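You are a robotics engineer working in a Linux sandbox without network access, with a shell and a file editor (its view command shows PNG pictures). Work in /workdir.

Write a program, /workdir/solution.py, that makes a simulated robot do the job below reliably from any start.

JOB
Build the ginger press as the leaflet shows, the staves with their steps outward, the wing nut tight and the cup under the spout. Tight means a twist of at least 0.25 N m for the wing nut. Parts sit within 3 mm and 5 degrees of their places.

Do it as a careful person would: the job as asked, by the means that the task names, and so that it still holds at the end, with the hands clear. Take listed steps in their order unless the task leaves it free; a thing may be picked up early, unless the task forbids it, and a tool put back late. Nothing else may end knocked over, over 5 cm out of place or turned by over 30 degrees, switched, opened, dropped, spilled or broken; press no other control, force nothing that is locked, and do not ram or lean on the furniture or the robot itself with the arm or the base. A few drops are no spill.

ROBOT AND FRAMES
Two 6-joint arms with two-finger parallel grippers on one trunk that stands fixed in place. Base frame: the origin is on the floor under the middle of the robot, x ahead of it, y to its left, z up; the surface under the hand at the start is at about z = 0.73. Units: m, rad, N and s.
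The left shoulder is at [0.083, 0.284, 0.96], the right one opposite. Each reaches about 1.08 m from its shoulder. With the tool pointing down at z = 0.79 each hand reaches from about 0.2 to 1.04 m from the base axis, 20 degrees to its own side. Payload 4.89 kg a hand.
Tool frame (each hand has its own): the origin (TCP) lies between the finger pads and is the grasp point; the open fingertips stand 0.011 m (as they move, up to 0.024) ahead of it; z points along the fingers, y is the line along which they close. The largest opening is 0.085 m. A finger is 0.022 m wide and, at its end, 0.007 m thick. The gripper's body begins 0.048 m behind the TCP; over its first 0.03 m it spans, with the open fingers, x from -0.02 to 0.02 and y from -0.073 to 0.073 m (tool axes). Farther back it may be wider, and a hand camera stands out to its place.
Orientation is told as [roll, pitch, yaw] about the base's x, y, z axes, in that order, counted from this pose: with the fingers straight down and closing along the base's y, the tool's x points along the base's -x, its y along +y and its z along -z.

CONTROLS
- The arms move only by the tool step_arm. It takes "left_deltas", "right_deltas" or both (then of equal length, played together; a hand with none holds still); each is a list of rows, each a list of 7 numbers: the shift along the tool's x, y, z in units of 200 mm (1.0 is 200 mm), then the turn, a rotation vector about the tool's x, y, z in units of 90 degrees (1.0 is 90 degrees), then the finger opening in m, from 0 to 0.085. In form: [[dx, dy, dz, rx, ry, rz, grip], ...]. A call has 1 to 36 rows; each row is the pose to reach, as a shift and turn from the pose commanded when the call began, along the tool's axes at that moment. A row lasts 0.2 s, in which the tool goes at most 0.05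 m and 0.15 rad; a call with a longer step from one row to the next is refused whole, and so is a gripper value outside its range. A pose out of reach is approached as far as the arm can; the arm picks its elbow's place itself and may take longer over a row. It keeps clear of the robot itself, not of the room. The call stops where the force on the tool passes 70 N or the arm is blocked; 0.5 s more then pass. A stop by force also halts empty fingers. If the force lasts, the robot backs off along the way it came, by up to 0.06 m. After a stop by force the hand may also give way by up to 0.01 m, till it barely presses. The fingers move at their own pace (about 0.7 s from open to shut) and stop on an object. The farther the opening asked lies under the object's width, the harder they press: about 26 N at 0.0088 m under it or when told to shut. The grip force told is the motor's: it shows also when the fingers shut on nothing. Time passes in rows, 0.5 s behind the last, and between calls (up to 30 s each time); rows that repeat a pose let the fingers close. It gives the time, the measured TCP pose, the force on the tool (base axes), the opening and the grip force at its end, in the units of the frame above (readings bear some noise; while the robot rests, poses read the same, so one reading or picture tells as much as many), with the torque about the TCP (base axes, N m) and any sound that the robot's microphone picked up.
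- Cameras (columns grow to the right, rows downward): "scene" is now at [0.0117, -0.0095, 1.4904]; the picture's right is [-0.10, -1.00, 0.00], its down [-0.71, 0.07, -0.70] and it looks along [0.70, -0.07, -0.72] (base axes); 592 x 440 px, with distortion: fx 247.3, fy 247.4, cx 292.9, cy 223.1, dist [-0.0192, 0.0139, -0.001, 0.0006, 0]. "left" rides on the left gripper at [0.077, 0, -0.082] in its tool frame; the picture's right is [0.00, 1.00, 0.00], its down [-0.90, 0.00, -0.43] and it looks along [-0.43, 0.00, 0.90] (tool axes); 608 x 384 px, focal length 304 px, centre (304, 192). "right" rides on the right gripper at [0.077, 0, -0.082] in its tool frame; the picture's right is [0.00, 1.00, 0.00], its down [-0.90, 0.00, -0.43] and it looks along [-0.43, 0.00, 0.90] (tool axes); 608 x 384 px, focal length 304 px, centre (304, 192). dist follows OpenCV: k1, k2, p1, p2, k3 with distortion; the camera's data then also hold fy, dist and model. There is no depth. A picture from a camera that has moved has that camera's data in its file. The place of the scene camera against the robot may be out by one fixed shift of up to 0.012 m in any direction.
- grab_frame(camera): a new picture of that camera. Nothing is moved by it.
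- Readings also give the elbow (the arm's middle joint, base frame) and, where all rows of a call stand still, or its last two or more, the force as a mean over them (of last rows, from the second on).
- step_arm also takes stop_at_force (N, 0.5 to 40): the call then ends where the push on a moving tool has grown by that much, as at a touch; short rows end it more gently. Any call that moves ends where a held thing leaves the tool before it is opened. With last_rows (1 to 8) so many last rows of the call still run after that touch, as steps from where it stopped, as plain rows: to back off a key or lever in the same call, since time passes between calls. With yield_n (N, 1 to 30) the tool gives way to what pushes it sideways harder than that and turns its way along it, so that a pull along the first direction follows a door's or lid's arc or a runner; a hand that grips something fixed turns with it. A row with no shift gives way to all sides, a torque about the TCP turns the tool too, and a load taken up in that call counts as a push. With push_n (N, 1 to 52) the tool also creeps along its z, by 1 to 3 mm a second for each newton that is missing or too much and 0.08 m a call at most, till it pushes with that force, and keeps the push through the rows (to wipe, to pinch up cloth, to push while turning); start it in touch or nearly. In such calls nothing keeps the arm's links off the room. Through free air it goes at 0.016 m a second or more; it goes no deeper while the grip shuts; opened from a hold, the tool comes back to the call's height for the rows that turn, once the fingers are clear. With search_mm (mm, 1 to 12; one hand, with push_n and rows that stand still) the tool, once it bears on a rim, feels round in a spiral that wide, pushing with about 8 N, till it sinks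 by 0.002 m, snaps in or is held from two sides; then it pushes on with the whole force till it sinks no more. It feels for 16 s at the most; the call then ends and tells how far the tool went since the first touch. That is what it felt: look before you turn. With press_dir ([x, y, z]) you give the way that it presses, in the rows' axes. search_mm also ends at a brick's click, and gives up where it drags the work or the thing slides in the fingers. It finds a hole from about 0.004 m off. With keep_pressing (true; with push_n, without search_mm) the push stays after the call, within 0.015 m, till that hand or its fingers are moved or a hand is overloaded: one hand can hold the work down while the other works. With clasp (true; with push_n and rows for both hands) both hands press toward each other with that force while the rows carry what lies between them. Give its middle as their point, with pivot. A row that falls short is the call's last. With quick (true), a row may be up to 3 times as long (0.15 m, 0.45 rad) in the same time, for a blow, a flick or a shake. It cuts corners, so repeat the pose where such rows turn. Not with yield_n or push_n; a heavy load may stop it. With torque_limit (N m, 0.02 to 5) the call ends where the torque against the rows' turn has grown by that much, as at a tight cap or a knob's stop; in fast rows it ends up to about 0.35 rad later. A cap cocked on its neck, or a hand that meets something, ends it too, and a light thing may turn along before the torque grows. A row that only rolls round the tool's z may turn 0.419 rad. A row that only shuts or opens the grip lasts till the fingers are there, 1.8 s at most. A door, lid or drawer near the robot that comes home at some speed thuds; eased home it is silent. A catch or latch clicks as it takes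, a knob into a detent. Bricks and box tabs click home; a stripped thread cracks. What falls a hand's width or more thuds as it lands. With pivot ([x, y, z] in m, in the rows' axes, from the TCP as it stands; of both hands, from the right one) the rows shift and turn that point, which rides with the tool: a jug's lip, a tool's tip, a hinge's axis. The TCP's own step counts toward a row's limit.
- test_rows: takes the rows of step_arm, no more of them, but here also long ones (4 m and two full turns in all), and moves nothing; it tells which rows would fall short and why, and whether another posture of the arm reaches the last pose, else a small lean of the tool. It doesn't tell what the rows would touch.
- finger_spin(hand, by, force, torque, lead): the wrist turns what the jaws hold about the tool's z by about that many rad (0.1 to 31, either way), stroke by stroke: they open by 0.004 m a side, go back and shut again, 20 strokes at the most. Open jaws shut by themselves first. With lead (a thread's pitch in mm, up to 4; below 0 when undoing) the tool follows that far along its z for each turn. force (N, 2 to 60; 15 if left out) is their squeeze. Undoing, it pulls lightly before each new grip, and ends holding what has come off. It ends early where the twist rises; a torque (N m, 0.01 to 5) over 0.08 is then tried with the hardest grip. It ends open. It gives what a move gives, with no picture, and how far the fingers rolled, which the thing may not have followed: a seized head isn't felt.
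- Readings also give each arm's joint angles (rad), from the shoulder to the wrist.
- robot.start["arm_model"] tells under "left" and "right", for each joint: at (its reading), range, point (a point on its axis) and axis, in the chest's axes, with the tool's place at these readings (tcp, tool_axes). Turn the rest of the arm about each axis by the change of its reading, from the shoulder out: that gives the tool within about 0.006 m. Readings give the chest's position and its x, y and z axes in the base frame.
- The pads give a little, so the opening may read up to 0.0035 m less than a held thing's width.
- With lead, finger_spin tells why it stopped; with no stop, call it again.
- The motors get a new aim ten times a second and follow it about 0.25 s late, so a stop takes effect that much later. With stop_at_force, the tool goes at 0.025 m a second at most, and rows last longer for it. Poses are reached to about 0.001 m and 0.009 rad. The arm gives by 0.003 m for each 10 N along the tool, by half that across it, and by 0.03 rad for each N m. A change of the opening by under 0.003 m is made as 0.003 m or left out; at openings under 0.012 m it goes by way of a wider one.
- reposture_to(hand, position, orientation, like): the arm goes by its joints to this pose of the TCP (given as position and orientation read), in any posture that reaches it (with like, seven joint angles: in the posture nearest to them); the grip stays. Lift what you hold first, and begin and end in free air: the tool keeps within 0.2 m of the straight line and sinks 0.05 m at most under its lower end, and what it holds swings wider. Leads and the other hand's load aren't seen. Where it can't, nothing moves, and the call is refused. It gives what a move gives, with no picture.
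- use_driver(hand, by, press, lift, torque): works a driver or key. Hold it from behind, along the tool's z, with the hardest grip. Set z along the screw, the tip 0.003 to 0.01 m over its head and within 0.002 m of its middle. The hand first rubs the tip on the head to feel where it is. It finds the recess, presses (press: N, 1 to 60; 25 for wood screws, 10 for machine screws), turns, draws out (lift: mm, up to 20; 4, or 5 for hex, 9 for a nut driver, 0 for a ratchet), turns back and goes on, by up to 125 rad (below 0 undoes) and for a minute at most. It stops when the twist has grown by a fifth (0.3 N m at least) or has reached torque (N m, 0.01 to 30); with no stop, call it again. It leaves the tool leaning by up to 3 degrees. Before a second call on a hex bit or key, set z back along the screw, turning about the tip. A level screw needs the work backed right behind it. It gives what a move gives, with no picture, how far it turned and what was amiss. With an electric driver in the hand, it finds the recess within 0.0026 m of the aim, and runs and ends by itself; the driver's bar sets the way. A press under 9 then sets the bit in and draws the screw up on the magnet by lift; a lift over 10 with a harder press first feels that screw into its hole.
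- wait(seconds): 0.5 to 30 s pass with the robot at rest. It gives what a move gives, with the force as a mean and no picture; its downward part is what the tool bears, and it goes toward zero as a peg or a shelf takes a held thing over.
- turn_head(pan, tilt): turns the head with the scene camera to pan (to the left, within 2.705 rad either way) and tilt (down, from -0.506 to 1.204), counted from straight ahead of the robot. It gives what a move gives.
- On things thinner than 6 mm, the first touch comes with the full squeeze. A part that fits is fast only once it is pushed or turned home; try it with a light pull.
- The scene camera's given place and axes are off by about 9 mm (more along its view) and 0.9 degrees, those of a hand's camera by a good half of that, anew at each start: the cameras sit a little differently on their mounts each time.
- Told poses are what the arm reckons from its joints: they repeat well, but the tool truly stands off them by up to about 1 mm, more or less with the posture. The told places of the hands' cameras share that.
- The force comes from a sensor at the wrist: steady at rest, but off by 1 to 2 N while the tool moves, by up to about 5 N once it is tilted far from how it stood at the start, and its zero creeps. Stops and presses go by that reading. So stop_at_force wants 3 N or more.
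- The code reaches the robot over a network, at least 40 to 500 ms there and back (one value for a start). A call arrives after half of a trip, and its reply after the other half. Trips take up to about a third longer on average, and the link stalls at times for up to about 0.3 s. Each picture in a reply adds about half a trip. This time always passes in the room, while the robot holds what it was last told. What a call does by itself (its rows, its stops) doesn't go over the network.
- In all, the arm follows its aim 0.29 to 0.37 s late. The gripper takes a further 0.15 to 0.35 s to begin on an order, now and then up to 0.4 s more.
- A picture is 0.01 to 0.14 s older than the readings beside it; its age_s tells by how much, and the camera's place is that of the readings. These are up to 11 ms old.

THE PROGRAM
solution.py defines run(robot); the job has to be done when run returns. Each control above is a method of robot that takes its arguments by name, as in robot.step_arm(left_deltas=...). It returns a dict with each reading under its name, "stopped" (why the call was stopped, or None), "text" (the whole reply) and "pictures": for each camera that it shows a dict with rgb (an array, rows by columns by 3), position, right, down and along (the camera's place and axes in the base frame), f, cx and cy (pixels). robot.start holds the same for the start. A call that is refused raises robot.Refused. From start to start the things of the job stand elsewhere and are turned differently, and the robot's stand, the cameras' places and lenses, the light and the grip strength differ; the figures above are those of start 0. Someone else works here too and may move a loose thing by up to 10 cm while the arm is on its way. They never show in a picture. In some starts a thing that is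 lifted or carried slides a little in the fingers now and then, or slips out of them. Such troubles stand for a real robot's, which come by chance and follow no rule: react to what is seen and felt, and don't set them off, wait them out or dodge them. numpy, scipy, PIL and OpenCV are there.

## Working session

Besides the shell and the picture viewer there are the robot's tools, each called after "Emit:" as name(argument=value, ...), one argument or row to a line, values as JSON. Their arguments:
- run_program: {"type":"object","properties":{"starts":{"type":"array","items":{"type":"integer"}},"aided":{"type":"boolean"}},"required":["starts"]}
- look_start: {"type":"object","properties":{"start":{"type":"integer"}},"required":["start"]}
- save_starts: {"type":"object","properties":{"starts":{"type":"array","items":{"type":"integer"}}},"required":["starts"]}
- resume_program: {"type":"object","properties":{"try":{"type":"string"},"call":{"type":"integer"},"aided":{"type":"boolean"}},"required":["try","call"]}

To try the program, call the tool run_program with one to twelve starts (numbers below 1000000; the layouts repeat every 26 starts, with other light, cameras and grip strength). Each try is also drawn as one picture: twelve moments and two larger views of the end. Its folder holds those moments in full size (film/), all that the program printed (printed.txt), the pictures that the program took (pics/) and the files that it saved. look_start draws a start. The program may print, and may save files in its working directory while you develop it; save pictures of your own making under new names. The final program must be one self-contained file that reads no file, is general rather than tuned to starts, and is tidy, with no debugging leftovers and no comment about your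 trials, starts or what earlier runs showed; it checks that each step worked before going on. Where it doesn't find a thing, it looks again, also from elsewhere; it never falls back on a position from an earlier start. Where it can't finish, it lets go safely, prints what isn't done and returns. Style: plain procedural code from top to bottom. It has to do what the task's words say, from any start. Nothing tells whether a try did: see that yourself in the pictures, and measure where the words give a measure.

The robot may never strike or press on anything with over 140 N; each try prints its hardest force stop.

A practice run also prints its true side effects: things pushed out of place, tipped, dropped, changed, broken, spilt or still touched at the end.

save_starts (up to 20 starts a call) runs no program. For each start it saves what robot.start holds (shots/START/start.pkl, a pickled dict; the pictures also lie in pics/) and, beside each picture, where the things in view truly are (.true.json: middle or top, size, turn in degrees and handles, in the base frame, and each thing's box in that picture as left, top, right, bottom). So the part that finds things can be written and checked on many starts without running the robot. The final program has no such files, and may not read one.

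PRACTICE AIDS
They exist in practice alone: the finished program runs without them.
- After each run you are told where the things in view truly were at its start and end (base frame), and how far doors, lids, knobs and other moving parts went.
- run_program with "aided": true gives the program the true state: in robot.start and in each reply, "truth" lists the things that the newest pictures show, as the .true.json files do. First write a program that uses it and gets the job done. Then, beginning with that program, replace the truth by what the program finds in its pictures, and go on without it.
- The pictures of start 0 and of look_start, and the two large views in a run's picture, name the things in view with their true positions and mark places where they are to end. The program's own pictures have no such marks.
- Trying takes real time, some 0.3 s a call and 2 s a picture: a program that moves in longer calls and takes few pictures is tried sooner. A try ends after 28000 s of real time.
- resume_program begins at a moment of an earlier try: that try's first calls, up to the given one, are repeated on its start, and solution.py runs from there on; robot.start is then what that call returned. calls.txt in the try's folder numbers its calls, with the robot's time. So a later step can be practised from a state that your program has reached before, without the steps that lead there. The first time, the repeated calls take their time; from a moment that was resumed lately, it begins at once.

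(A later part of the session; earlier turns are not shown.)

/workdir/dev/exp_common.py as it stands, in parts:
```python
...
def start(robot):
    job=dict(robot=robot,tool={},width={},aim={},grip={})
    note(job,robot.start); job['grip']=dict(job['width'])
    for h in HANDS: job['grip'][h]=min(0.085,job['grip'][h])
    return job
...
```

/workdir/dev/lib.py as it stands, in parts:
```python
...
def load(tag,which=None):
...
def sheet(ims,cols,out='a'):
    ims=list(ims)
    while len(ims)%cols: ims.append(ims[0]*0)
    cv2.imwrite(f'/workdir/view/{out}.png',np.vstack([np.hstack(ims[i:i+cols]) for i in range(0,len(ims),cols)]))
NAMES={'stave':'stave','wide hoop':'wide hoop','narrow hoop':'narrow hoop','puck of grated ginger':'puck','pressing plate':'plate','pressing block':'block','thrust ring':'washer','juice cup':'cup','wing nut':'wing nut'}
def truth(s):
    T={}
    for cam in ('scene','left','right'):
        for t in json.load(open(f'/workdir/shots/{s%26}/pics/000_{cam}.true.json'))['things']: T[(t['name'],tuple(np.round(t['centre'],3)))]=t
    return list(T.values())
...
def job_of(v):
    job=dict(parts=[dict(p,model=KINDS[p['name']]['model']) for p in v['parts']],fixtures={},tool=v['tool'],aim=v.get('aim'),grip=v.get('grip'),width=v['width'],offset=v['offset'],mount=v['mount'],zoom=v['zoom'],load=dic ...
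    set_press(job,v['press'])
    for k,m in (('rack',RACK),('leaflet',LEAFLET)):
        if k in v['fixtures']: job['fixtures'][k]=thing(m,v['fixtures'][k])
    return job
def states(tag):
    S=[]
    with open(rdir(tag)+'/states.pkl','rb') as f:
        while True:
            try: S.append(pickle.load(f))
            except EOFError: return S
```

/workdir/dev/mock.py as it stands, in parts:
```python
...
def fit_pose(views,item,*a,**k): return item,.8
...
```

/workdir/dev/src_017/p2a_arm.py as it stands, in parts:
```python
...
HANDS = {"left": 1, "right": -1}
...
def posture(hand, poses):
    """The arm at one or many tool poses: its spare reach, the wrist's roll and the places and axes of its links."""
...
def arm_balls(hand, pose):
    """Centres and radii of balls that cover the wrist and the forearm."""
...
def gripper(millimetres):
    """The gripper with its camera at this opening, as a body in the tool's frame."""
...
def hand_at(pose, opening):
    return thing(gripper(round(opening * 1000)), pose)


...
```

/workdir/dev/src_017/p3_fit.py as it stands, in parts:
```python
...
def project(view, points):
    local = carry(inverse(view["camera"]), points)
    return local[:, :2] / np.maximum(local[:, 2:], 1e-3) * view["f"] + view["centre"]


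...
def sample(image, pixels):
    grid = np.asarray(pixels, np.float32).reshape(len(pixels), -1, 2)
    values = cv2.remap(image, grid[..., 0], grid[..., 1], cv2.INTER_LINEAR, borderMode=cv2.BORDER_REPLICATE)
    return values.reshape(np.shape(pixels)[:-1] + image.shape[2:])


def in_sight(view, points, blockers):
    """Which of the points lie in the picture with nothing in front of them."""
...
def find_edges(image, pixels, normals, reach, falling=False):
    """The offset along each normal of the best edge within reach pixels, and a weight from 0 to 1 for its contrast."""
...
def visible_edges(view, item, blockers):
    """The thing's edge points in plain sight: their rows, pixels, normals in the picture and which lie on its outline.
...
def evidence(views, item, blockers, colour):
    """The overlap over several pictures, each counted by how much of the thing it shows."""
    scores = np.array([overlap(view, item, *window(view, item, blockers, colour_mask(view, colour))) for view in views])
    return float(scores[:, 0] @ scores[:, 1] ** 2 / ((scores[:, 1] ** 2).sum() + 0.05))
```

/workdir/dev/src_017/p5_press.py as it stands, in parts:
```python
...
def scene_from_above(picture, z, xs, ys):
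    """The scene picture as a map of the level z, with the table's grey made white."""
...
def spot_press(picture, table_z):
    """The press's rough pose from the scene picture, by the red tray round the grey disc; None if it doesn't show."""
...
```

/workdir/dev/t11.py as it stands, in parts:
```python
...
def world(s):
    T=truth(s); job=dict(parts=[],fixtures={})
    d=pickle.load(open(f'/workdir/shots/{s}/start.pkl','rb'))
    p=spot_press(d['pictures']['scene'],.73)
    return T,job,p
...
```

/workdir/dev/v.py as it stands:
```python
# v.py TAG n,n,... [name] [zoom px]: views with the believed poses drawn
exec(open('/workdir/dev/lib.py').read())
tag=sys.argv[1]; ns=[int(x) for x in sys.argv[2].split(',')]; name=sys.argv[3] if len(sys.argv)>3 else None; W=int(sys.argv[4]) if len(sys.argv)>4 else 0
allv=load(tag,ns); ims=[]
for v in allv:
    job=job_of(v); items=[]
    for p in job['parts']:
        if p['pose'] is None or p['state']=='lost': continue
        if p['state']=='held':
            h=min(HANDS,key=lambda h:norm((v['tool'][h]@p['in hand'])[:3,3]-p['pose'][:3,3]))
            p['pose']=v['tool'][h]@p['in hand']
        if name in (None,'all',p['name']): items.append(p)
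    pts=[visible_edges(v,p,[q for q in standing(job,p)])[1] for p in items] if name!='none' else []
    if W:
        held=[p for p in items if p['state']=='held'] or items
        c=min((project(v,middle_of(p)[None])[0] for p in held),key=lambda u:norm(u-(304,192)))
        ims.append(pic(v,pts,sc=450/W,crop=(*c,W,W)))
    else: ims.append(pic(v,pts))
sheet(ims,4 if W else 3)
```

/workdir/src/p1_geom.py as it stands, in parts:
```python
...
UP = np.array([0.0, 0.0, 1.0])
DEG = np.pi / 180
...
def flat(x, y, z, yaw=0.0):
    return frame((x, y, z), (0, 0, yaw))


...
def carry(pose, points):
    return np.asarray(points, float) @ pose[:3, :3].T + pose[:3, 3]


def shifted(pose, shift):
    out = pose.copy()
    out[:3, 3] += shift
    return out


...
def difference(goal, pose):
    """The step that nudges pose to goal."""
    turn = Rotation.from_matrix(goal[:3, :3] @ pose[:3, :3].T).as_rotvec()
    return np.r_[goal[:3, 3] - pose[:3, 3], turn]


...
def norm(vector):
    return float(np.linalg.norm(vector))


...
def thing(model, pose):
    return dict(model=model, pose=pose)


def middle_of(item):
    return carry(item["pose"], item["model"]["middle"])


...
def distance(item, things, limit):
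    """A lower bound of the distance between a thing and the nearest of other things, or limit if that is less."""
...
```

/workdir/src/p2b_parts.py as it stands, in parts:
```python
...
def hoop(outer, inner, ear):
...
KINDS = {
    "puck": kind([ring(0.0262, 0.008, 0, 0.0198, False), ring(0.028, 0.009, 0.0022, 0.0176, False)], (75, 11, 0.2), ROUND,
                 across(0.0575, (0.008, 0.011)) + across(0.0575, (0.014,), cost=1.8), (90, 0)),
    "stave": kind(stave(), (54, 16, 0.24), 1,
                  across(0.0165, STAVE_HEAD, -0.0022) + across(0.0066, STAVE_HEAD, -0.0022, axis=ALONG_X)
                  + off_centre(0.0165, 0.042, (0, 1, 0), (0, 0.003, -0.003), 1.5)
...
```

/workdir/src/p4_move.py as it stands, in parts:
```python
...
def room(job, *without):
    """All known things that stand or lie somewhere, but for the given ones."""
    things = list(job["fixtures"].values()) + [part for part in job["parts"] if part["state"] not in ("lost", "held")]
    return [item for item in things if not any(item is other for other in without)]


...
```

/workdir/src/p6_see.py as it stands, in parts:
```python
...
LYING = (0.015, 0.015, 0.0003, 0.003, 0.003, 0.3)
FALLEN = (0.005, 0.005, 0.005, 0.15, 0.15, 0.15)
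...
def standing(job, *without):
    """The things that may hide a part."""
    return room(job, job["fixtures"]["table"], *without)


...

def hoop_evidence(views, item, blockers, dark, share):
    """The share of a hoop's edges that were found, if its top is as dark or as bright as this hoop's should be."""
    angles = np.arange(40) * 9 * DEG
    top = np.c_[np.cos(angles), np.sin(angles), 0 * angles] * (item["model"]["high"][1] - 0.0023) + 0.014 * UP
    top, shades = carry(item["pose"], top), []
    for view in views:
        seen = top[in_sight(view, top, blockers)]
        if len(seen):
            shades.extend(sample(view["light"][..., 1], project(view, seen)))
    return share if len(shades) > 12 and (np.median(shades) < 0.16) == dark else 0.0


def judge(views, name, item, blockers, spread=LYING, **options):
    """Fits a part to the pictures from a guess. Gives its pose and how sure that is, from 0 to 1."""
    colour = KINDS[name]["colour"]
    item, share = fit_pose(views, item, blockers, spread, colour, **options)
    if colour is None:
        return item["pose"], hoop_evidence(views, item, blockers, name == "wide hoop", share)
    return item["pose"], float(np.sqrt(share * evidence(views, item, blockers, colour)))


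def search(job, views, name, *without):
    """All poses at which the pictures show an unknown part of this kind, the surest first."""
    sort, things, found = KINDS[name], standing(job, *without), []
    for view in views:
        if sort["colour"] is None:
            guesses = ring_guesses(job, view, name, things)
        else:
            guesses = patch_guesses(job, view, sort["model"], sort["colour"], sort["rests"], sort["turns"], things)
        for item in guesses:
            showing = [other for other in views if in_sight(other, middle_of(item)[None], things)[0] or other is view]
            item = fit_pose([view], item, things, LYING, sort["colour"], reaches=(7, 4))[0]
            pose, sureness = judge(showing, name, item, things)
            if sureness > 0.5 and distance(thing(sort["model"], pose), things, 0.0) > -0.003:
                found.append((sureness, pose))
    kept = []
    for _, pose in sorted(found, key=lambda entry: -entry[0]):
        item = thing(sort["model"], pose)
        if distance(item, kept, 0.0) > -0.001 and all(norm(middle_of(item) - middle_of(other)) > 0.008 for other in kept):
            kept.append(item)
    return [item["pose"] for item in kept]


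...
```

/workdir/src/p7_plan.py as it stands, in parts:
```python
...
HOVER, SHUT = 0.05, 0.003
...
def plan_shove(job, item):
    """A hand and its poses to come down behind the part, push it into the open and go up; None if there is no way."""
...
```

```bash
cd /workdir && sed -n 275,300p runs/019_start1/out.txt | cut -c1-170; echo; sed -n 274,296p runs/019_start6/out.txt | cut -c1-170; echo; sed -n 335,400p runs/019_start1/out.txt | cut -c1-130
```

```text
plate t=942 call 432 press r c=1.80 w=34.0 at [0, 0, 22] lean 15/15 up0 sp 322/80 roll -1/0 op 52.0 drop 6.0 rel 40.0
    v106 r call 434
  seen plate 0.85 [0.5, -0.2, 0.2] [-0.0, -0.1, 2.4]
  grip 34.0 22.1 0.1 [0.1, -0.2, 1.1] [0.3, -0.3, -0.8]
SETBACK the fingers didn't close on the plate as they should
    v107 r call 443
    v108 r call 445
    v109 r call 447
    v110 r call 449
    identify plate 2 [0.91, 0.91, 0.87, 0.87, 0.38, 0.38]
  search_round plate loose 0.91 ([0.7072, -0.4073, 0.7434], [-0.0, 0.0, 1.0], -163)
plate t=982 call 449 press r c=1.81 w=34.0 at [0, 0, 22] lean 15/15 up0 sp 347/80 roll -2/0 op 52.0 drop 6.0 rel 40.0
    v111 r call 451
  seen plate 0.87 [-0.1, -0.0, 0.1] [-0.0, -0.0, -1.2]
  grip 34.0 33.6 29.7 [0.6, -0.5, 1.7] [-0.0, -0.3, -0.6]
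    v112 l call 460
    anchor left [-0.1, -0.1, -0.0] 66
    v113 r call 461
    anchor right [-0.0, 0.2, -0.0] 50
  in hand 2 0.75 0.75 [-0.5, 0.8, -0.9] [0.3, 0.8, -0.1] foot [-0.3, 0.6, 1.0] w 33.6
  entry [0.0, 0.0, 0.0] off [-0.1, -0.7, 62.7] False [0.5, -0.4, 0.7]
  down 5.5 False [0.4, -0.2, 0.8]
    v114 l call 469
    anchor left [-0.3, -0.1, -0.1] 67
    v115 r call 470
    anchor right [0.3, 0.3, -0.0] 75

washer t=886 call 421 press r c=2.18 w=28.0 at [6, 0, 10] lean 15/15 up0 sp 282/67 roll 3/0 op 46.0 drop 6.0 rel 46.0
    v105 r call 423
  seen washer 0.79 [0.3, -0.2, 0.0] [-0.0, -0.0, -1.2]
  grip 28.0 16.0 0.0 [0.1, 0.7, -0.8] [0.3, 0.2, -0.6]
SETBACK the fingers didn't close on the washer as they should
    v106 r call 433
    v107 r call 435
    v108 r call 437
    v109 r call 439
    identify washer 2 [0.89, 0.88, 0.85, 0.85]
  search_round washer loose 0.89 ([0.706, -0.27, 0.7358], [0.0, 0.0, 1.0], -80)
washer t=920 call 439 press r c=2.13 w=28.0 at [0, 0, 8] lean 15/15 up0 sp 329/73 roll -7/0 op 46.0 drop 6.0 rel 46.0
    v110 r call 441
  seen washer 0.84 [-0.0, -0.1, 0.0] [-0.0, -0.0, 1.1]
  grip 28.0 28.0 23.6 [0.1, 0.6, -0.5] [-0.2, 0.1, -0.2]
  no observer
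    v111 r call 451
    anchor right [0.2, 0.2, 0.0] 27
  in hand 1 0.72 0.72 [-0.5, 0.5, -0.9] [-0.0, -0.3, -0.0] foot [0.2, 0.6, 1.0] w 28.0
  entry [0.0, 0.0, 0.0] off [0.1, 0.0, 18.6] False [0.4, 0.4, -1.0]
  down 6.5 False [0.5, 0.6, -1.2]
    v112 r call 460
    anchor right [0.2, 0.3, 0.1] 39

    v125 r call 521
  in hand 1 0.77 0.77 [0.2, -0.5, -2.2] [-0.1, 0.1, 0.4] foot [0.4, -1.8, 1.3] w 58.0
   # 524 step_arm STOP stopped in row 7 (right hand): the force on the tool changed by as much as was asked; the  
  lowered 2.9
wing nut t=1127 call 527 press r c=0.35 w=24.0 at [0, 0, 12] lean 15/15 up0 sp 308/68 roll 18/4 op 42.0 drop -1.0 rel 42.0
    v126 r call 529
  seen wing nut 0.69 [-0.3, 0.2, 0.1] [0.0, 0.0, 0.1]
  grip 24.0 24.0 30.0 [-0.1, -0.2, 1.1] [-0.2, -0.0, 0.1]
  no observer
    v127 r call 536
    anchor right [-0.1, 0.1, 0.0] 9
  in hand 1 0.69 0.69 [0.6, 0.4, -2.2] [-0.1, 0.8, -0.3] foot [-1.4, -0.1, 1.9] w 24.0
   # 540 step_arm STOP stopped in row 5 (right hand): the force on the tool changed by as much as was asked; the  
  entry [0.0, 0.0, 0.0] off [-0.7, -0.5, 2.0] True [-2.5, -0.9, -2.6]
   # 545 step_arm STOP stopped in row 3 (right hand): the force on the tool changed by as much as was asked; the  
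  entry [1.2, 0.0, 0.0] off [-0.9, -0.6, 2.1] True [-0.7, 0.7, 0.9]
   # 549 step_arm STOP stopped in row 4 (right hand): the force on the tool changed by as much as was asked; the  
  entry [0.0, 1.2, 0.0] off [-0.1, 0.9, 4.9] True [-0.6, -1.5, 0.6]
   # 553 step_arm STOP stopped in row 5 (right hand): the force on the tool changed by as much as was asked; the  
  entry [-1.2, 0.0, 0.0] off [-0.8, -0.2, 2.1] True [0.2, -0.2, 1.5]
   # 558 step_arm STOP stopped in row 5 (right hand): the force on the tool changed by as much as was asked; the  
  entry [-0.0, -1.2, 0.0] off [-0.1, -0.8, 2.7] True [-0.5, -0.3, 1.6]
   # 561 step_arm STOP stopped in row 4 (right hand): the force on the tool changed by as much as was asked; the  
  entry [2.4, 0.0, 0.0] off [2.4, -0.6, 5.6] True [-0.1, -0.8, 1.6]
   # 565 step_arm STOP stopped in row 4 (right hand): the force on the tool changed by as much as was asked; the  
  entry [1.2, 2.1, 0.0] off [1.6, 2.0, 5.8] True [0.6, -0.5, 1.7]
   # 568 step_arm STOP stopped in row 4 (right hand): the force on the tool changed by as much as was asked; the  
  entry [-1.2, 2.1, 0.0] off [-1.3, 2.0, 5.8] True [0.4, 0.0, 1.2]
   # 571 step_arm STOP stopped in row 4 (right hand): the force on the tool changed by as much as was asked; the  
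  entry [-2.4, 0.0, 0.0] off [-1.4, 0.0, 4.8] True [1.9, -0.5, 0.4]
   # 575 step_arm STOP stopped in row 4 (right hand): the force on the tool changed by as much as was asked; the  
  entry [-1.2, -2.1, 0.0] off [-0.8, -1.5, 4.6] True [0.4, -0.1, 0.6]
   # 580 step_arm STOP stopped in row 5 (right hand): the force on the tool changed by as much as was asked; the  
  entry [1.2, -2.1, 0.0] off [0.1, -0.6, 3.2] True [-2.1, 2.2, -0.6]
SETBACK the wing nut doesn't go into its place
set down wing nut [0.688, -0.1, 0.729]
    v128 r call 584
  in hand 1 0.74 0.74 [0.5, -0.1, 0.7] [-0.4, 2.8, 0.5] foot [-0.9, -0.3, -0.8] w 24.0
    v129 r call 586
  in hand 1 0.75 0.75 [0.3, 0.3, 0.3] [-0.1, -0.0, -0.2] foot [-0.2, 0.2, -0.4] w 24.0
   # 589 step_arm STOP stopped in row 9 (right hand): the force on the tool changed by as much as was asked; the  
  lowered 1.2
wing nut t=1209 call 592 press r c=0.32 w=24.0 at [0, 0, 12] lean 15/15 up0 sp 290/68 roll 4/4 op 42.0 drop -1.0 rel 42.0
    v130 r call 594
  seen wing nut 0.72 [2.9, -0.4, 0.1] [-0.0, 0.0, -1.5]
  grip 24.0 24.0 30.0 [-0.1, -0.4, 1.1] [0.5, -0.1, 0.5]
  no observer
    v131 r call 601
    anchor right [-0.0, 0.2, -0.0] 12
  in hand 1 0.67 0.67 [1.5, 0.3, -1.0] [-0.1, 0.6, -0.6] foot [-1.9, -0.3, 0.6] w 24.0
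   # 605 step_arm STOP stopped in row 5 (right hand): the force on the tool changed by as much as was asked; the  
  entry [0.0, 0.0, 0.0] off [-0.6, -0.6, 1.3] True [-0.6, -0.8, 1.6]
  down 1.3 False [-1.3, -3.1, 4.8]
    v132 r call 610
    anchor right [0.0, 0.0, 0.0] 0
  seated 1 [0.75, 0.77, 0.57] [-1.6, -0.8, 1.8] [-0.1, 0.6, -0.0]
swing right 7.5 -31.0069 78.9931
    v133 r call 612
    anchor right [0.0, 0.0, 0.0] 0
  nut 1 0.74 z 107.2 dyaw 0.6
  stroke 0 21 -31 w 24.0 twist 0.001 0.051 29.7 t 1248.3
    v134 r call 621
    anchor right [0.0, 0.0, 0.0] 0
  nut 8 0.68 z 106.8 dyaw -0.2
  stroke 1 59 -31 w 58.0 twist -0.011 0.052 29.8 t 1263.8
    v135 r call 630
```

```bash
cd /workdir && sed -n 390,398p runs/019_start1/calls.txt | cut -c1-400; sed -n 720,729p runs/019_start2/calls.txt | cut -c1-400; cat > /tmp/q.py <<'E'
exec(open('/workdir/dev/lib.py').read())
for tag,name in (('019_start1','plate'),('019_start6','washer'),('019_start2','puck')):
    for s in states(tag):
        if s['place']==name: print(tag,s['call'],[(p['pose'][:3,3].round(3).tolist()) for p in s['parts'] if p['name']==name])
E
python3 /tmp/q.py
```

```text
390 861.4 s step_arm
391 868.2 s step_arm
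392 869.9 s step_arm
393 870.0 s grab_frame
394 871.3 s step_arm
395 873.5 s step_arm
396 875.3 s step_arm
397 879.1 s step_arm
398 879.2 s grab_frame
720 1617.2 s grab_frame
721 1617.6 s grab_frame
722 1620.4 s step_arm
723 1623.4 s step_arm
724 1623.6 s grab_frame
725 1623.9 s grab_frame
726 1626.8 s step_arm
727 1628.2 s step_arm
728 1629.2 s step_arm
729 1631.3 s step_arm
019_start1 432 [[0.73, -0.459, 0.729]]
019_start1 449 [[0.707, -0.407, 0.73]]
019_start6 421 [[0.756, -0.298, 0.73]]
019_start6 439 [[0.706, -0.27, 0.73]]
019_start2 44 [[1.05, -0.328, 0.73], [0.76, -0.329, 0.73]]
019_start2 54 [[1.05, -0.328, 0.73], [0.775, -0.383, 0.73]]
019_start2 75 [[1.05, -0.328, 0.73], [0.831, -0.054, 0.81]]
```

```bash
cd /workdir && grep -n "washer" runs/019_start20/out.txt | head -20 | cut -c1-170; grep -n -A22 "washer slipped" runs/019_start20/out.txt | cut -c1-200 | head -50; python3 dev/v.py 019_start1 94,95,96 "narrow hoop"
```

```text
428:washer t=1540 call 693 press r c=3.27 w=28.0 at [5, 0, 12] lean 30/30 up0 sp 346/63 roll 1/-2 op 46.0 drop 6.0 rel 46.0
430:  seen washer 0.79 [-0.2, 0.7, -0.0] [0.0, -0.0, -2.9]
433:SETBACK the washer slipped out of the right hand
438:    identify washer 2 [0.72, 0.7, 0.67, 0.64]
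439:  search_round washer loose 0.72 ([0.7514, 0.0939, 0.744], [-0.0, 1.0, -0.0], 77)
442:SETBACK there was no room to take the washer
447:    identify washer 2 [0.69, 0.67, 0.64, 0.63]
448:  search_round washer loose 0.69 ([0.7514, 0.094, 0.7441], [-0.0, 1.0, -0.0], 77)
451:SETBACK there was no room to take the washer
456:    identify washer 2 [0.72, 0.71, 0.68, 0.66]
457:  search_round washer loose 0.72 ([0.7514, 0.0939, 0.7439], [-0.0, 1.0, -0.0], 77)
460:SETBACK there was no room to take the washer
465:    identify washer 2 [0.71, 0.71, 0.68, 0.66]
466:  search_round washer loose 0.71 ([0.7514, 0.0939, 0.744], [-0.0, 1.0, -0.0], 77)
469:SETBACK there was no room to take the washer
474:    identify washer 2 [0.69, 0.68, 0.67, 0.5]
475:  search_round washer loose 0.69 ([0.7514, 0.0939, 0.7437], [0.0, 1.0, 0.0], -103)
478:SETBACK there was no room to take the washer
483:    identify washer 2 [0.7, 0.68, 0.68, 0.66]
484:  search_round washer loose 0.7 ([0.7515, 0.0938, 0.7439], [0.0, 1.0, -0.0], 77)
433:SETBACK the washer slipped out of the right hand
434-    v189 r call 706
435-    v190 l call 708
436-    v191 l call 710
437-    v192 l call 712
438-    identify washer 2 [0.72, 0.7, 0.67, 0.64]
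439-  search_round washer loose 0.72 ([0.7514, 0.0939, 0.744], [-0.0, 1.0, -0.0], 77)
440-  shove ('left', [0.723, 0.071, 0.755], [0.08, -0.021])
441-   # 717 step_arm STOP stopped in row 13 (left hand): the force on the tool changed by as much as was asked; the  
442-SETBACK there was no room to take the washer
443-    v193 l call 720
444-    v194 l call 722
445-    v195 l call 724
446-    v196 l call 726
447-    identify washer 2 [0.69, 0.67, 0.64, 0.63]
448-  search_round washer loose 0.69 ([0.7514, 0.094, 0.7441], [-0.0, 1.0, -0.0], 77)
449-  shove ('left', [0.723, 0.071, 0.755], [0.08, -0.021])
450-   # 730 step_arm STOP stopped in row 13 (left hand): the force on the tool changed by as much as was asked; the  
451-SETBACK there was no room to take the washer
452-    v197 l call 733
453-    v198 l call 735
454-    v199 l call 737
455-    v200 l call 739
```

View /workdir/view/a.png

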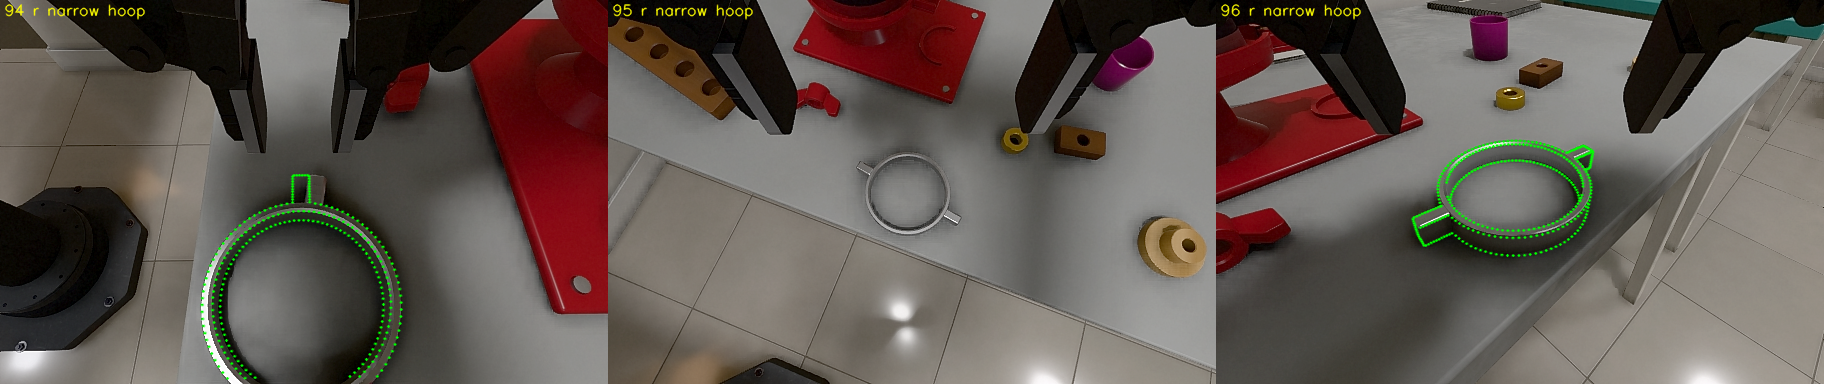

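```bash
cd /workdir && python3 dev/v.py 019_start20 190,191,192,194,195,196 washer 150
```

```text
(no output)
```

View /workdir/view/a.png

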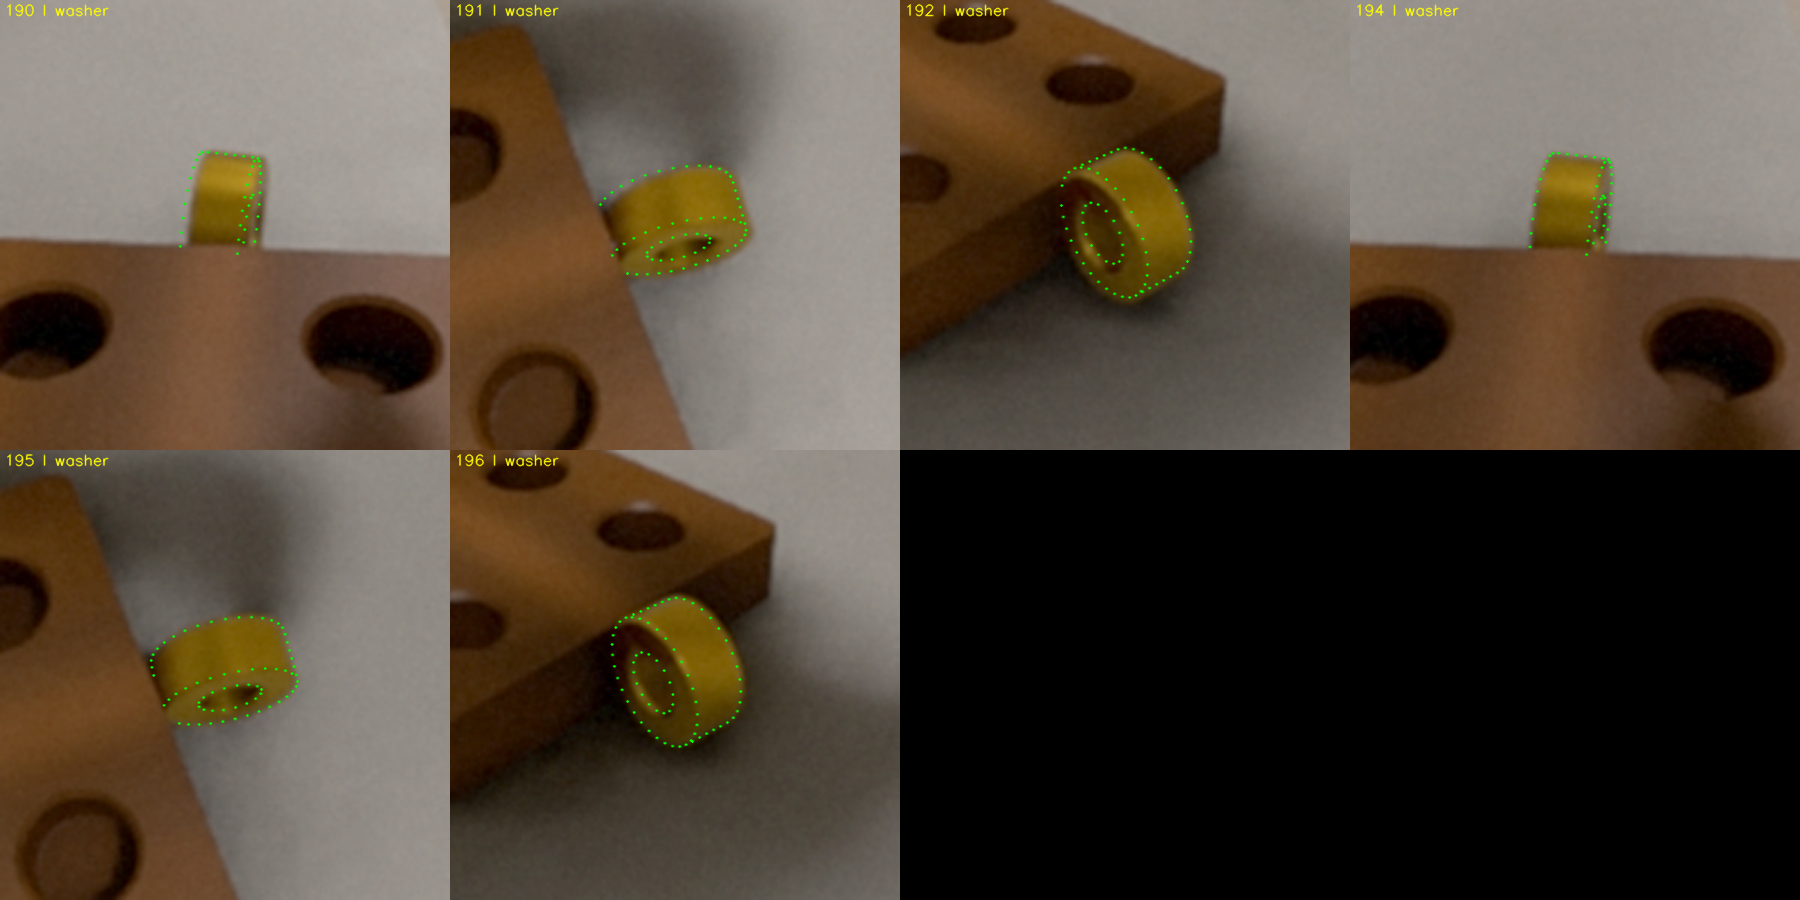

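```bash
cd /workdir && cat > /tmp/q.py <<'E'
exec(open('/workdir/dev/lib.py').read())
v=load('019_start20',[193])[0]; job=job_of(v)
it=[p for p in job['parts'] if p['name']=='washer'][0]; it['state']='loose'
print(it['pose'].round(3), job['press'][:3,3], job['fixtures']['rack']['pose'].round(3))
hand,poses=plan_shove(job,it)
print(hand,poses[1].round(3))
for o in room(job):
    d=distance(hand_at(poses[1],SHUT),[o],.02)
    if d<.02: print(o.get('name'),[k for k,x in job['fixtures'].items() if x is o],d)
c,r=arm_balls(hand,poses[1]); print((c[:,2]-r).min(), c[np.argmin(c[:,2]-r)], posture(hand,poses[1]))
P=carry(poses[1],gripper(3)['points']); print(P[P[:,2].argmin()])
E
python3 /tmp/q.py; ls runs/019_start20/film; grep -n "^71[2-9] " runs/019_start20/calls.txt
```

```text
[[ 0.223  0.     0.975  0.746]
 [ 0.975 -0.    -0.223  0.095]
 [-0.     1.    -0.     0.744]
 [ 0.     0.     0.     1.   ]] [ 0.92981285 -0.00378217  0.8099323 ] [[ 0.998  0.064  0.001  0.761]
 [-0.064  0.998 -0.003  0.216]
 [-0.002  0.003  1.     0.73 ]
 [ 0.     0.     0.     1.   ]]
left [[-0.129 -0.966  0.224  0.723]
 [-0.483  0.259  0.837  0.071]
 [-0.866  0.    -0.5    0.755]
 [ 0.     0.     0.     1.   ]]
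None ['table'] -0.01979649448396885
None ['rack'] 0.010146890683617772
washer [] 0.002638818596982933
0.7847383447853632 [ 0.68875412 -0.05629874  0.83073834] {'spare': np.float64(0.09406027707760822), 'ahead': array([ 0.8405862, -0.5416778, -0.       ]), 'link': array([ 0.74289736, -0.47872664, -0.4678935 ]), 'side': array([0.63076386, 0.26657322, 0.72874939]), 'wrist': array([ 0.60858118, -0.55158521, -0.08426166]), 'knuckle': array([ 0.53429144, -0.50371254, -0.03747231]), 'forearm_end': array([ 0.60687627, -0.39107399, -0.03747231]), 'roll': np.float64(2.1415624328181098)}
[ 0.70882799 -0.05247419  0.7101358 ]
00_0s.png
01_64s.png
02_151s.png
03_255s.png
04_404s.png
05_622s.png
06_858s.png
07_1130s.png
08_1404s.png
09_1751s.png
10_2179s.png
11_2592s.png
712:712 1578.3 s grab_frame
713:713 1597.5 s step_arm
714:714 1599.4 s step_arm
715:715 1600.5 s wait
716:716 1605.2 s step_arm
717:717 1608.4 s step_arm
718:718 1610.1 s step_arm
719:719 1618.2 s step_arm
```

```bash
cd /workdir && grep -h "wide hoop\|narrow hoop" runs/019_start0/out.txt | cut -c1-140 | head -40; for s in 1 2 6 20; do echo $s; grep -A14 "^wide hoop t=\|^narrow hoop t=" runs/019_start$s/out.txt | grep "seen\|in hand\|seated\|hoop t=" | cut -c1-130; done
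```

```text
wide hoop t=717 call 331 press l c=1.44 w=9.0 at [63, 0, 9] lean 0/0 up0 sp 127/86 roll -77/102 op 27.0 drop 5.0 rel 27.0
  seen wide hoop 0.36 [-0.2, 0.3, 0.3] [-0.0, -0.0, -0.3]
SETBACK the wide hoop isn't where it was
    identify wide hoop 27 [0.55, 0.55, 0.5, 0.5, 0.39, 0.39]
  search_round wide hoop loose 0.55 ([0.8255, 0.2852, 0.7377], [-0.0, -0.0, 1.0], 98)
wide hoop t=749 call 342 press l c=1.40 w=9.0 at [63, 0, 9] lean 0/0 up0 sp 128/86 roll -77/102 op 27.0 drop 5.0 rel 27.0
  seen wide hoop 0.35 [-0.2, -0.1, 0.0] [0.0, -0.0, -0.2]
SETBACK the wide hoop isn't where it was
    identify wide hoop 27 [0.55, 0.54, 0.51, 0.51, 0.41, 0.41]
  search_round wide hoop loose 0.55 ([0.8258, 0.2853, 0.7374], [-0.0, -0.0, 1.0], 98)
wide hoop t=780 call 352 press l c=1.43 w=9.0 at [63, 0, 9] lean 0/0 up0 sp 128/86 roll -77/102 op 27.0 drop 5.0 rel 27.0
  seen wide hoop 0.35 [-0.3, -0.0, 0.2] [-0.0, -0.0, -0.2]
SETBACK the wide hoop isn't where it was
    identify wide hoop 27 [0.54, 0.54, 0.49, 0.49, 0.4, 0.39]
  search_round wide hoop lost 0.54 ([0.8258, 0.2853, 0.7375], [0.0, -0.0, 1.0], 98)
    identify wide hoop 26 [0.53, 0.53, 0.47, 0.47, 0.36, 0.36]
  search_round wide hoop lost 0.53 ([0.8257, 0.2852, 0.7376], [0.0, -0.0, 1.0], 98)
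    identify wide hoop 26 [0.54, 0.54, 0.49, 0.49, 0.39, 0.39]
  search_round wide hoop lost 0.54 ([0.8257, 0.2852, 0.7378], [0.0, -0.0, 1.0], 98)
    identify wide hoop 26 [0.56, 0.56, 0.5, 0.49, 0.4, 0.39]
  search_round wide hoop loose 0.56 ([0.8256, 0.2852, 0.7377], [0.0, -0.0, 1.0], 98)
wide hoop t=885 call 386 press l c=1.41 w=9.0 at [63, 0, 9] lean 0/0 up0 sp 128/86 roll -77/102 op 27.0 drop 5.0 rel 27.0
  seen wide hoop 0.37 [-0.4, -0.2, 0.1] [-0.0, -0.0, -0.4]
SETBACK the wide hoop isn't where it was
    identify wide hoop 26 [0.55, 0.55, 0.5, 0.5, 0.37, 0.37]
  search_round wide hoop loose 0.55 ([0.8257, 0.285, 0.7377], [-0.0, -0.0, 1.0], 98)
wide hoop t=916 call 396 press l c=1.41 w=9.0 at [63, 0, 9] lean 0/0 up0 sp 128/86 roll -77/102 op 27.0 drop 5.0 rel 27.0
  seen wide hoop 0.39 [-0.7, 0.1, 0.0] [-0.0, -0.0, -0.4]
SETBACK the wide hoop isn't where it was
    identify wide hoop 27 [0.51, 0.51, 0.46, 0.46, 0.37, 0.37]
  search_round wide hoop lost 0.51 ([0.8258, 0.2852, 0.7373], [0.0, -0.0, 1.0], 98)
    identify wide hoop 27 [0.56, 0.55, 0.5, 0.5, 0.4, 0.39]
  search_round wide hoop loose 0.56 ([0.8257, 0.2852, 0.7377], [0.0, -0.0, 1.0], 98)
wide hoop t=973 call 414 press l c=1.41 w=9.0 at [63, 0, 9] lean 0/0 up0 sp 128/86 roll -77/102 op 27.0 drop 5.0 rel 27.0
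  seen wide hoop 0.42 [-0.1, -0.0, 0.1] [-0.0, -0.0, -0.1]
narrow hoop t=1025 call 440 press l c=1.61 w=9.0 at [58, 0, 9] lean 0/0 up0 sp 60/75 roll 11/-76 op 27.0 drop 1.5 rel 27.0
  seen narrow hoop 0.51 [0.0, 0.5, -0.0] [0.0, -0.1, -0.4]
SETBACK the narrow hoop has slid too far in the hand
set down narrow hoop None
    identify narrow hoop 22 [0.61, 0.6, 0.54, 0.53, 0.44, 0.44]
1
wide hoop t=759 call 342 press r c=2.01 w=9.0 at [63, 0, 9] lean 15/15 up1 sp 24/66 roll -100/-97 op 27.0 drop 2.0 rel 27.0
  seen wide hoop 0.49 [-0.1, -0.1, 0.3] [0.0, -0.0, -0.2]
  in hand 2 0.57 0.57 [-0.3, -0.3, -0.7] [-0.2, -0.4, 0.0] foot [-0.1, -0.5, 0.1] w 10.0
  in hand 2 0.59 0.59 [1.0, -0.4, -0.3] [0.2, -0.0, -0.0] foot [-0.6, 0.9, 0.6] w 10.0
narrow hoop t=821 call 372 ('table', [0.688, -0.18, 0.729]) l c=3.21 w=6.7 at [-39, 16, 10] lean 15/15 up0 sp 37/104 roll -38/7 op
  seen narrow hoop 0.55 [1.5, -0.0, 0.0] [0.1, 0.0, 0.4]
  in hand 1 0.23 0.45 [-6.2, 1.0, 2.0] [-0.9, -0.8, -0.9] foot [5.5, -2.0, 0.0] w 6.0
  in hand 1 0.44 0.48 [-0.4, -0.2, -0.1] [-0.3, 0.3, 0.2] foot [0.3, -0.3, 0.5] w 6.0
narrow hoop t=855 call 389 press r c=1.34 w=9.0 at [58, 0, 9] lean 0/0 up0 sp 233/34 roll 75/-101 op 27.0 drop 1.5 rel 27.0
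  seen narrow hoop 0.72 [-0.2, -0.2, 0.2] [0.0, -0.0, -0.0]
narrow hoop t=894 call 404 press r c=1.29 w=9.0 at [58, 0, 9] lean 0/0 up0 sp 225/34 roll 66/-101 op 27.0 drop 1.5 rel 27.0
  seen narrow hoop 0.82 [0.6, -0.0, -0.2] [0.0, -0.0, -0.1]
  in hand 2 0.62 0.62 [0.3, -0.2, -1.9] [-0.2, -1.0, 0.1] foot [-0.0, 0.0, 0.8] w 10.0
  in hand 2 0.6 0.6 [0.3, -0.0, -0.4] [0.3, 0.2, -0.1] foot [-0.2, 0.3, 0.6] w 10.0
2
wide hoop t=795 call 334 press r c=2.16 w=9.0 at [63, 0, 9] lean 15/15 up1 sp 45/113 roll 146/-97 op 27.0 drop 2.0 rel 27.0
  seen wide hoop 0.52 [-0.6, 0.1, 0.5] [0.0, -0.1, -0.2]
  in hand 2 0.62 0.62 [1.3, 0.2, -0.6] [-0.4, 0.0, -0.2] foot [0.2, 1.1, 0.9] w 10.1
  in hand 2 0.63 0.63 [0.1, -0.3, -0.1] [0.2, -0.1, 0.1] foot [-0.3, 0.0, 0.0] w 10.1
narrow hoop t=867 call 365 press l c=1.54 w=9.0 at [58, 0, 9] lean 0/0 up0 sp 100/33 roll 156/109 op 27.0 drop 1.5 rel 27.0
  seen narrow hoop 0.73 [-0.2, 0.5, -0.0] [0.0, 0.0, -0.4]
  in hand 2 0.59 0.59 [-0.9, -0.2, -1.8] [-0.1, -0.8, -0.6] foot [0.8, 1.1, 1.0] w 10.1
  in hand 2 0.68 0.68 [0.3, -0.3, 0.3] [-0.1, -0.7, 0.1] foot [0.1, -0.2, -1.0] w 10.1
6
wide hoop t=714 call 320 press l c=4.68 w=9.0 at [59, 0, 13] lean 45/45 up0 sp 144/73 roll -74/-80 op 27.0 drop 2.0 rel 27.0
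  seen wide hoop 0.57 [0.2, 0.3, -0.3] [-0.1, -0.0, -0.2]
  in hand 2 0.58 0.61 [-0.0, 0.4, -0.4] [-0.2, -0.0, 0.0] foot [0.6, 0.2, 0.3] w 10.0
  in hand 2 0.58 0.58 [-0.1, 0.1, 0.0] [-0.1, 0.1, 0.1] foot [0.1, -0.0, -0.1] w 10.0
narrow hoop t=762 call 349 press l c=4.92 w=9.0 at [54, 0, 13] lean 45/45 up0 sp 121/68 roll -75/-80 op 27.0 drop 1.5 rel 27.0
  seen narrow hoop 0.56 [0.2, -1.1, -0.1] [-0.0, 0.0, -0.2]
  in hand 2 0.58 0.58 [0.6, 1.0, -0.6] [0.2, -0.7, -0.1] foot [0.9, 0.7, 0.6] w 10.0
  in hand 2 0.67 0.67 [-0.1, -0.3, 0.1] [-0.7, 0.2, 0.1] foot [0.2, -0.0, -0.2] w 10.0
20
wide hoop t=946 call 447 ('table', [0.738, -0.02, 0.73]) l c=4.82 w=6.7 at [37, 30, 11] lean 30/30 up0 sp 20/183 roll 6/74 op 24.7
  seen wide hoop 0.48 [0.4, -1.1, 0.1] [-0.1, -0.0, 0.3]
SETBACK what was seen from afar is another thing
wide hoop t=1324 call 579 ('table', [0.738, -0.02, 0.73]) l c=4.50 w=6.7 at [28, 38, 11] lean 30/30 up0 sp 24/149 roll 8/93 op 24.
  seen wide hoop 0.46 [0.2, -0.1, -0.0] [-0.0, -0.1, 0.0]
  in hand 1 0.3 0.47 [-2.2, 0.4, 1.7] [2.5, -0.1, -1.3] foot [1.5, 2.2, 1.9] w 5.6
  in hand 1 0.5 0.53 [1.0, -0.2, -1.2] [-0.7, 0.2, -2.1] foot [0.4, 0.0, 0.8] w 5.6
wide hoop t=1362 call 596 press r c=5.17 w=9.0 at [59, 0, 13] lean 45/45 up0 sp 233/38 roll 87/86 op 27.0 drop 2.0 rel 27.0
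  seen wide hoop 0.55 [-0.6, 1.2, -0.2] [0.2, 0.1, -0.1]
  in hand 2 0.53 0.53 [-0.8, -0.2, -1.1] [0.5, 0.5, -0.4] foot [0.4, -0.4, 0.9] w 10.0
  in hand 2 0.52 0.52 [0.1, 0.2, -0.2] [-0.2, 0.6, 0.3] foot [-0.2, -0.3, -0.5] w 10.0
narrow hoop t=1415 call 623 press l c=5.26 w=9.0 at [54, 0, 13] lean 45/45 up0 sp 236/33 roll -40/-85 op 27.0 drop 1.5 rel 27.0
  seen narrow hoop 0.53 [0.7, -0.6, 0.0] [-0.0, 0.1, 0.2]
  in hand 2 0.42 0.42 [0.0, -0.1, -0.2] [-0.2, -0.1, -0.1] foot [0.1, 0.1, 0.2] w 10.0
  in hand 2 0.56 0.56 [0.3, 0.4, 0.1] [0.2, 0.0, 0.2] foot [0.2, 0.1, -0.4] w 10.0
```

```bash
cd /workdir && python3 - <<'E'
import re
p='src/p6_see.py'; s=open(p).read()
old=s[s.index('def hoop_evidence'):s.index('def search(job')]
new='''def hoop_evidence(views, item, blockers, dark, share):
    """How sure a hoop is by the share of its edges that were found, if its top is as dark or as bright as it should be."""
    angles = np.arange(40) * 9 * DEG
    top = np.c_[np.cos(angles), np.sin(angles), 0 * angles] * (item["model"]["high"][1] - 0.0023) + 0.014 * UP
    top, shades = carry(item["pose"], top), []
    for view in views:
        seen = top[in_sight(view, top, blockers)]
        if len(seen):
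            shades.extend(sample(view["light"][..., 1], project(view, seen)))
    return share * (1.4 if dark else 1.15) if len(shades) > 12 and (np.median(shades) < 0.16) == dark else 0.0


def turn_of_ears(views, hoop, blockers):
    """The turn about its axis that lays the hoop's ears best on the pictures' edges."""
    edges = hoop["model"]["edges"]
    ears = dict(hoop["model"], edges=edges[np.abs(edges[:, 0]) > hoop["model"]["high"][1] + 0.002])

    def score(turn):
        total = -4 * abs(turn)
        for view in views:
            _, pixels, normals, _ = visible_edges(view, thing(ears, hoop["pose"] @ flat(0, 0, 0, turn)), blockers)
            reach = max(1.2, 0.0012 * view["f"] / norm(middle_of(hoop) - view["camera"][:3, 3]))
            if len(pixels):
                offsets, weights = find_edges(view["light"], pixels, normals, reach)
                total += (weights * (np.abs(offsets) < reach) - 0.35).sum()
        return total

    return max(np.arange(-24, 25, 2) * DEG, key=score)


def judge(views, name, item, blockers, spread=LYING, axes=None, reaches=(7, 4, 2.5, 1.5)):
    """Fits a part to the pictures from a guess. Gives its pose and how sure that is, from 0 to about 1."""
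    colour = KINDS[name]["colour"]
    item, share = fit_pose(views, item, blockers, spread, colour, axes, reaches)
    if colour is not None:
        return item["pose"], float(np.sqrt(share * evidence(views, item, blockers, colour)))
    turn = turn_of_ears(views, item, blockers) if share > 0.25 else 0.0
    if abs(turn) > 3 * DEG:
        turned = dict(item, pose=item["pose"] @ flat(0, 0, 0, turn))
        item, share = fit_pose(views, turned, blockers, spread, None, axes, (2.5, 1.5))
    return item["pose"], hoop_evidence(views, item, blockers, name == "wide hoop", share)


'''
open(p,'w').write(s.replace(old,new))
E
cat > dev/t24.py <<'E'
# hoop yaw / sureness on logged views
exec(open('/workdir/dev/lib.py').read())
for tag in sys.argv[1:]:
    V=load(tag,['wide hoop','narrow hoop']); out=[]
    for v in V[:: max(1,len(V)//14)]:
        job=job_of(v); it=[p for p in job['parts'] if p['name']==v['tag']][0]
        if it['state']=='held':
            h=min(HANDS,key=lambda h:norm((v['tool'][h]@it['in hand'])[:3,3]-it['pose'][:3,3])); it['pose']=v['tool'][h]@it['in hand']
        th=standing(job,it)
        if in_sight(v,carry(it['pose'],it['model']['points']),th).mean()<.3: continue
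        r=[];t=time.time()
        for y in (0,10,-14):
            P,s=judge([v],it['name'],dict(it,pose=it['pose']@flat(0,0,0,y*DEG)),th,LYING if it['state']!='held' else FALLEN)
            r.append((round(difference(P,it['pose'])[5]/DEG),round(s*100)))
        bad=max(judge([v],it['name'],dict(it,pose=shifted(it['pose'],d)),th)[1] for d in ((.025,0,0),(0,.025,0),(-.04,0,0),(0,-.06,0)))
        out.append(f"{v['n']}{it['name'][0]}{it['state'][0]} {'/'.join(str(a) for a,_ in r)} s{r[0][1]} x{bad*100:.0f}")
    print(tag,' | '.join(out))
E
export OMP_NUM_THREADS=1; (python3 dev/t24.py 019_start0 019_start1 019_start2 > /tmp/a.txt &  python3 dev/t24.py 019_start6 019_start20 017_start3 017_start14 > /tmp/b.txt; wait); cat /tmp/a.txt /tmp/b.txt
```

```text
019_start0 88wl 0/0/0 s50 x0 | 92wl 0/0/0 s59 x0 | 96wl 0/0/0 s94 x0 | 100wl 0/0/0 s66 x12 | 104wl 0/0/0 s66 x15 | 108wl 0/0/0 s68 x0 | 112wl 0/0/0 s65 x13 | 116wl 0/0/0 s96 x0 | 120wl 0/0/0 s54 x0 | 124wl 0/0/0 s54 x0 | 128wl 0/0/0 s60 x0 | 132wh 1/10/-13 s86 x22 | 136nl 0/9/0 s59 x27 | 140nl -1/-1/-13 s35 x21 | 144nl 0/0/0 s87 x14 | 148nh -1/-1/-1 s64 x35
019_start1 84wl 0/0/0 s69 x0 | 85wh 0/-1/-1 s76 x18 | 86wh 1/17/-16 s97 x33 | 87wh 0/0/7 s76 x18 | 88wh 1/0/1 s98 x32 | 89wp 0/-1/-1 s52 x18 | 90wp 0/0/-13 s0 x25 | 91nl 0/0/0 s63 x19 | 92nh -12/12/-13 s49 x16 | 93nh -8/-8/-8 s61 x14 | 94nl -9/-9/-9 s93 x14 | 95nl -9/-9/-9 s59 x25 | 96nl 0/0/0 s59 x14 | 97nl 0/0/0 s65 x12 | 98nl 0/0/0 s63 x15 | 99nl 0/0/0 s94 x15 | 100nh 0/0/0 s59 x17 | 101nh 0/0/0 s77 x25 | 102nh 0/0/0 s61 x17 | 103nh -1/0/1 s78 x18 | 104np 0/-4/0 s61 x14 | 105np 0/0/0 s88 x14
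019_start2 85wl 0/0/0 s73 x0 | 86wh 0/0/0 s81 x17 | 87wh 1/1/1 s99 x0 | 88wh 0/0/0 s82 x19 | 89wh 0/1/1 s94 x28 | 90wp 0/-7/0 s66 x16 | 91wp 0/9/-1 s0 x20 | 92nl 0/0/0 s84 x15 | 93nh 0/-2/-2 s84 x28 | 94nh 1/1/1 s64 x24 | 95nh 0/-2/-2 s89 x28 | 96nh -1/0/-1 s61 x20 | 97np -1/-1/-1 s82 x14 | 98np 0/0/0 s65 x17
019_start6 81wl 0/0/0 s79 x14 | 82wh 0/4/0 s0 x27 | 83wh 0/0/0 s85 x62 | 84wh 0/0/-15 s0 x26 | 85wh 0/0/0 s82 x0 | 86wp 0/0/0 s53 x28 | 87wp 0/0/0 s98 x0 | 88nl 0/0/0 s65 x17 | 89nh -1/11/-9 s0 x24 | 90nh -2/0/-2 s72 x52 | 91nh -1/-1/-16 s0 x26 | 92nh 0/1/0 s82 x33 | 93np -1/-1/-1 s74 x14 | 94np 0/0/0 s74 x34
019_start20 111wl 0/0/0 s68 x0 | 114wl 0/0/0 s76 x0 | 117wl 0/0/0 s67 x0 | 120wl 0/0/0 s67 x0 | 123wl 0/0/0 s69 x0 | 126wl 0/0/0 s67 x0 | 129wl 0/0/0 s70 x0 | 132wl 0/0/0 s73 x0 | 147wl 0/0/0 s61 x0 | 150wl 0/0/0 s66 x0 | 153wl 0/0/0 s71 x0 | 156wl 0/0/0 s73 x0 | 159wl 0/0/0 s82 x0 | 162wh 3/20/3 s77 x22 | 165wh 0/0/0 s75 x15 | 171nl 0/0/0 s61 x17 | 174nh 0/-1/0 s0 x26 | 177np 0/0/0 s70 x18
017_start3 104wl 0/0/0 s57 x0 | 105wh 0/0/-1 s80 x20 | 106wh 2/1/-17 s92 x34 | 107wh 0/0/-9 s78 x25 | 108wh 2/1/1 s90 x27 | 109wp 0/0/-1 s62 x21 | 110wp 0/9/0 s0 x26 | 111wp 0/0/0 s73 x19 | 112nl 0/-1/0 s79 x33 | 113nh 0/0/0 s73 x27 | 114nh 0/0/0 s60 x22 | 115nh 0/-8/0 s78 x22 | 116nh 0/0/0 s60 x24 | 117np 0/0/0 s70 x12 | 118np 0/0/0 s65 x21
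017_start14 87wl 0/0/0 s72 x17 | 89wh 0/0/0 s82 x47 | 91wh 1/1/1 s81 x26 | 92wp 0/0/0 s46 x19 | 93wp 0/0/0 s90 x29 | 94nl 0/0/0 s63 x15 | 95nh 0/0/0 s70 x13 | 96nl 0/2/0 s73 x11 | 97nh -1/-1/-1 s56 x18 | 98nh -1/0/-1 s81 x17 | 99nh 0/0/0 s62 x22 | 100nh -1/-8/-9 s91 x24 | 101np 0/-1/0 s73 x24 | 102np 1/1/1 s71 x16
```

```bash
cd /workdir && cat > /tmp/q.py <<'E'
exec(open('/workdir/dev/lib.py').read())
ims=[]
for s in range(26):
    st=pickle.load(open(f'shots/{s}/start.pkl','rb')); pic_=st['pictures']['scene']
    P=spot_press(pic_,.73); xs=P[0,3]+np.arange(-.4,.4,.004); ys=np.arange(-.8,.8,.004)
    top=scene_from_above(pic_,.73,xs,ys); im=np.clip(top*150,0,255).astype(np.uint8)[::-1,::-1,::-1].copy()
    cv2.line(im,(0,int(199-(.15/.004))),(30,int(199-(.15/.004))),(0,255,0)); cv2.line(im,(370,int(199-(.15/.004))),(400,int(199-(.15/.004))),(0,255,0))
    T=truth(s); mn=min(t['centre'][0] for t in T if t['name'] in NAMES)
    cv2.putText(im,f'{s} {P[0,3]:.2f} {mn-P[0,3]:.2f}',(4,15),0,.5,(0,255,255),1); ims.append(im)
sheet(ims,5)
E
python3 /tmp/q.py
```

```text
(no output)
```

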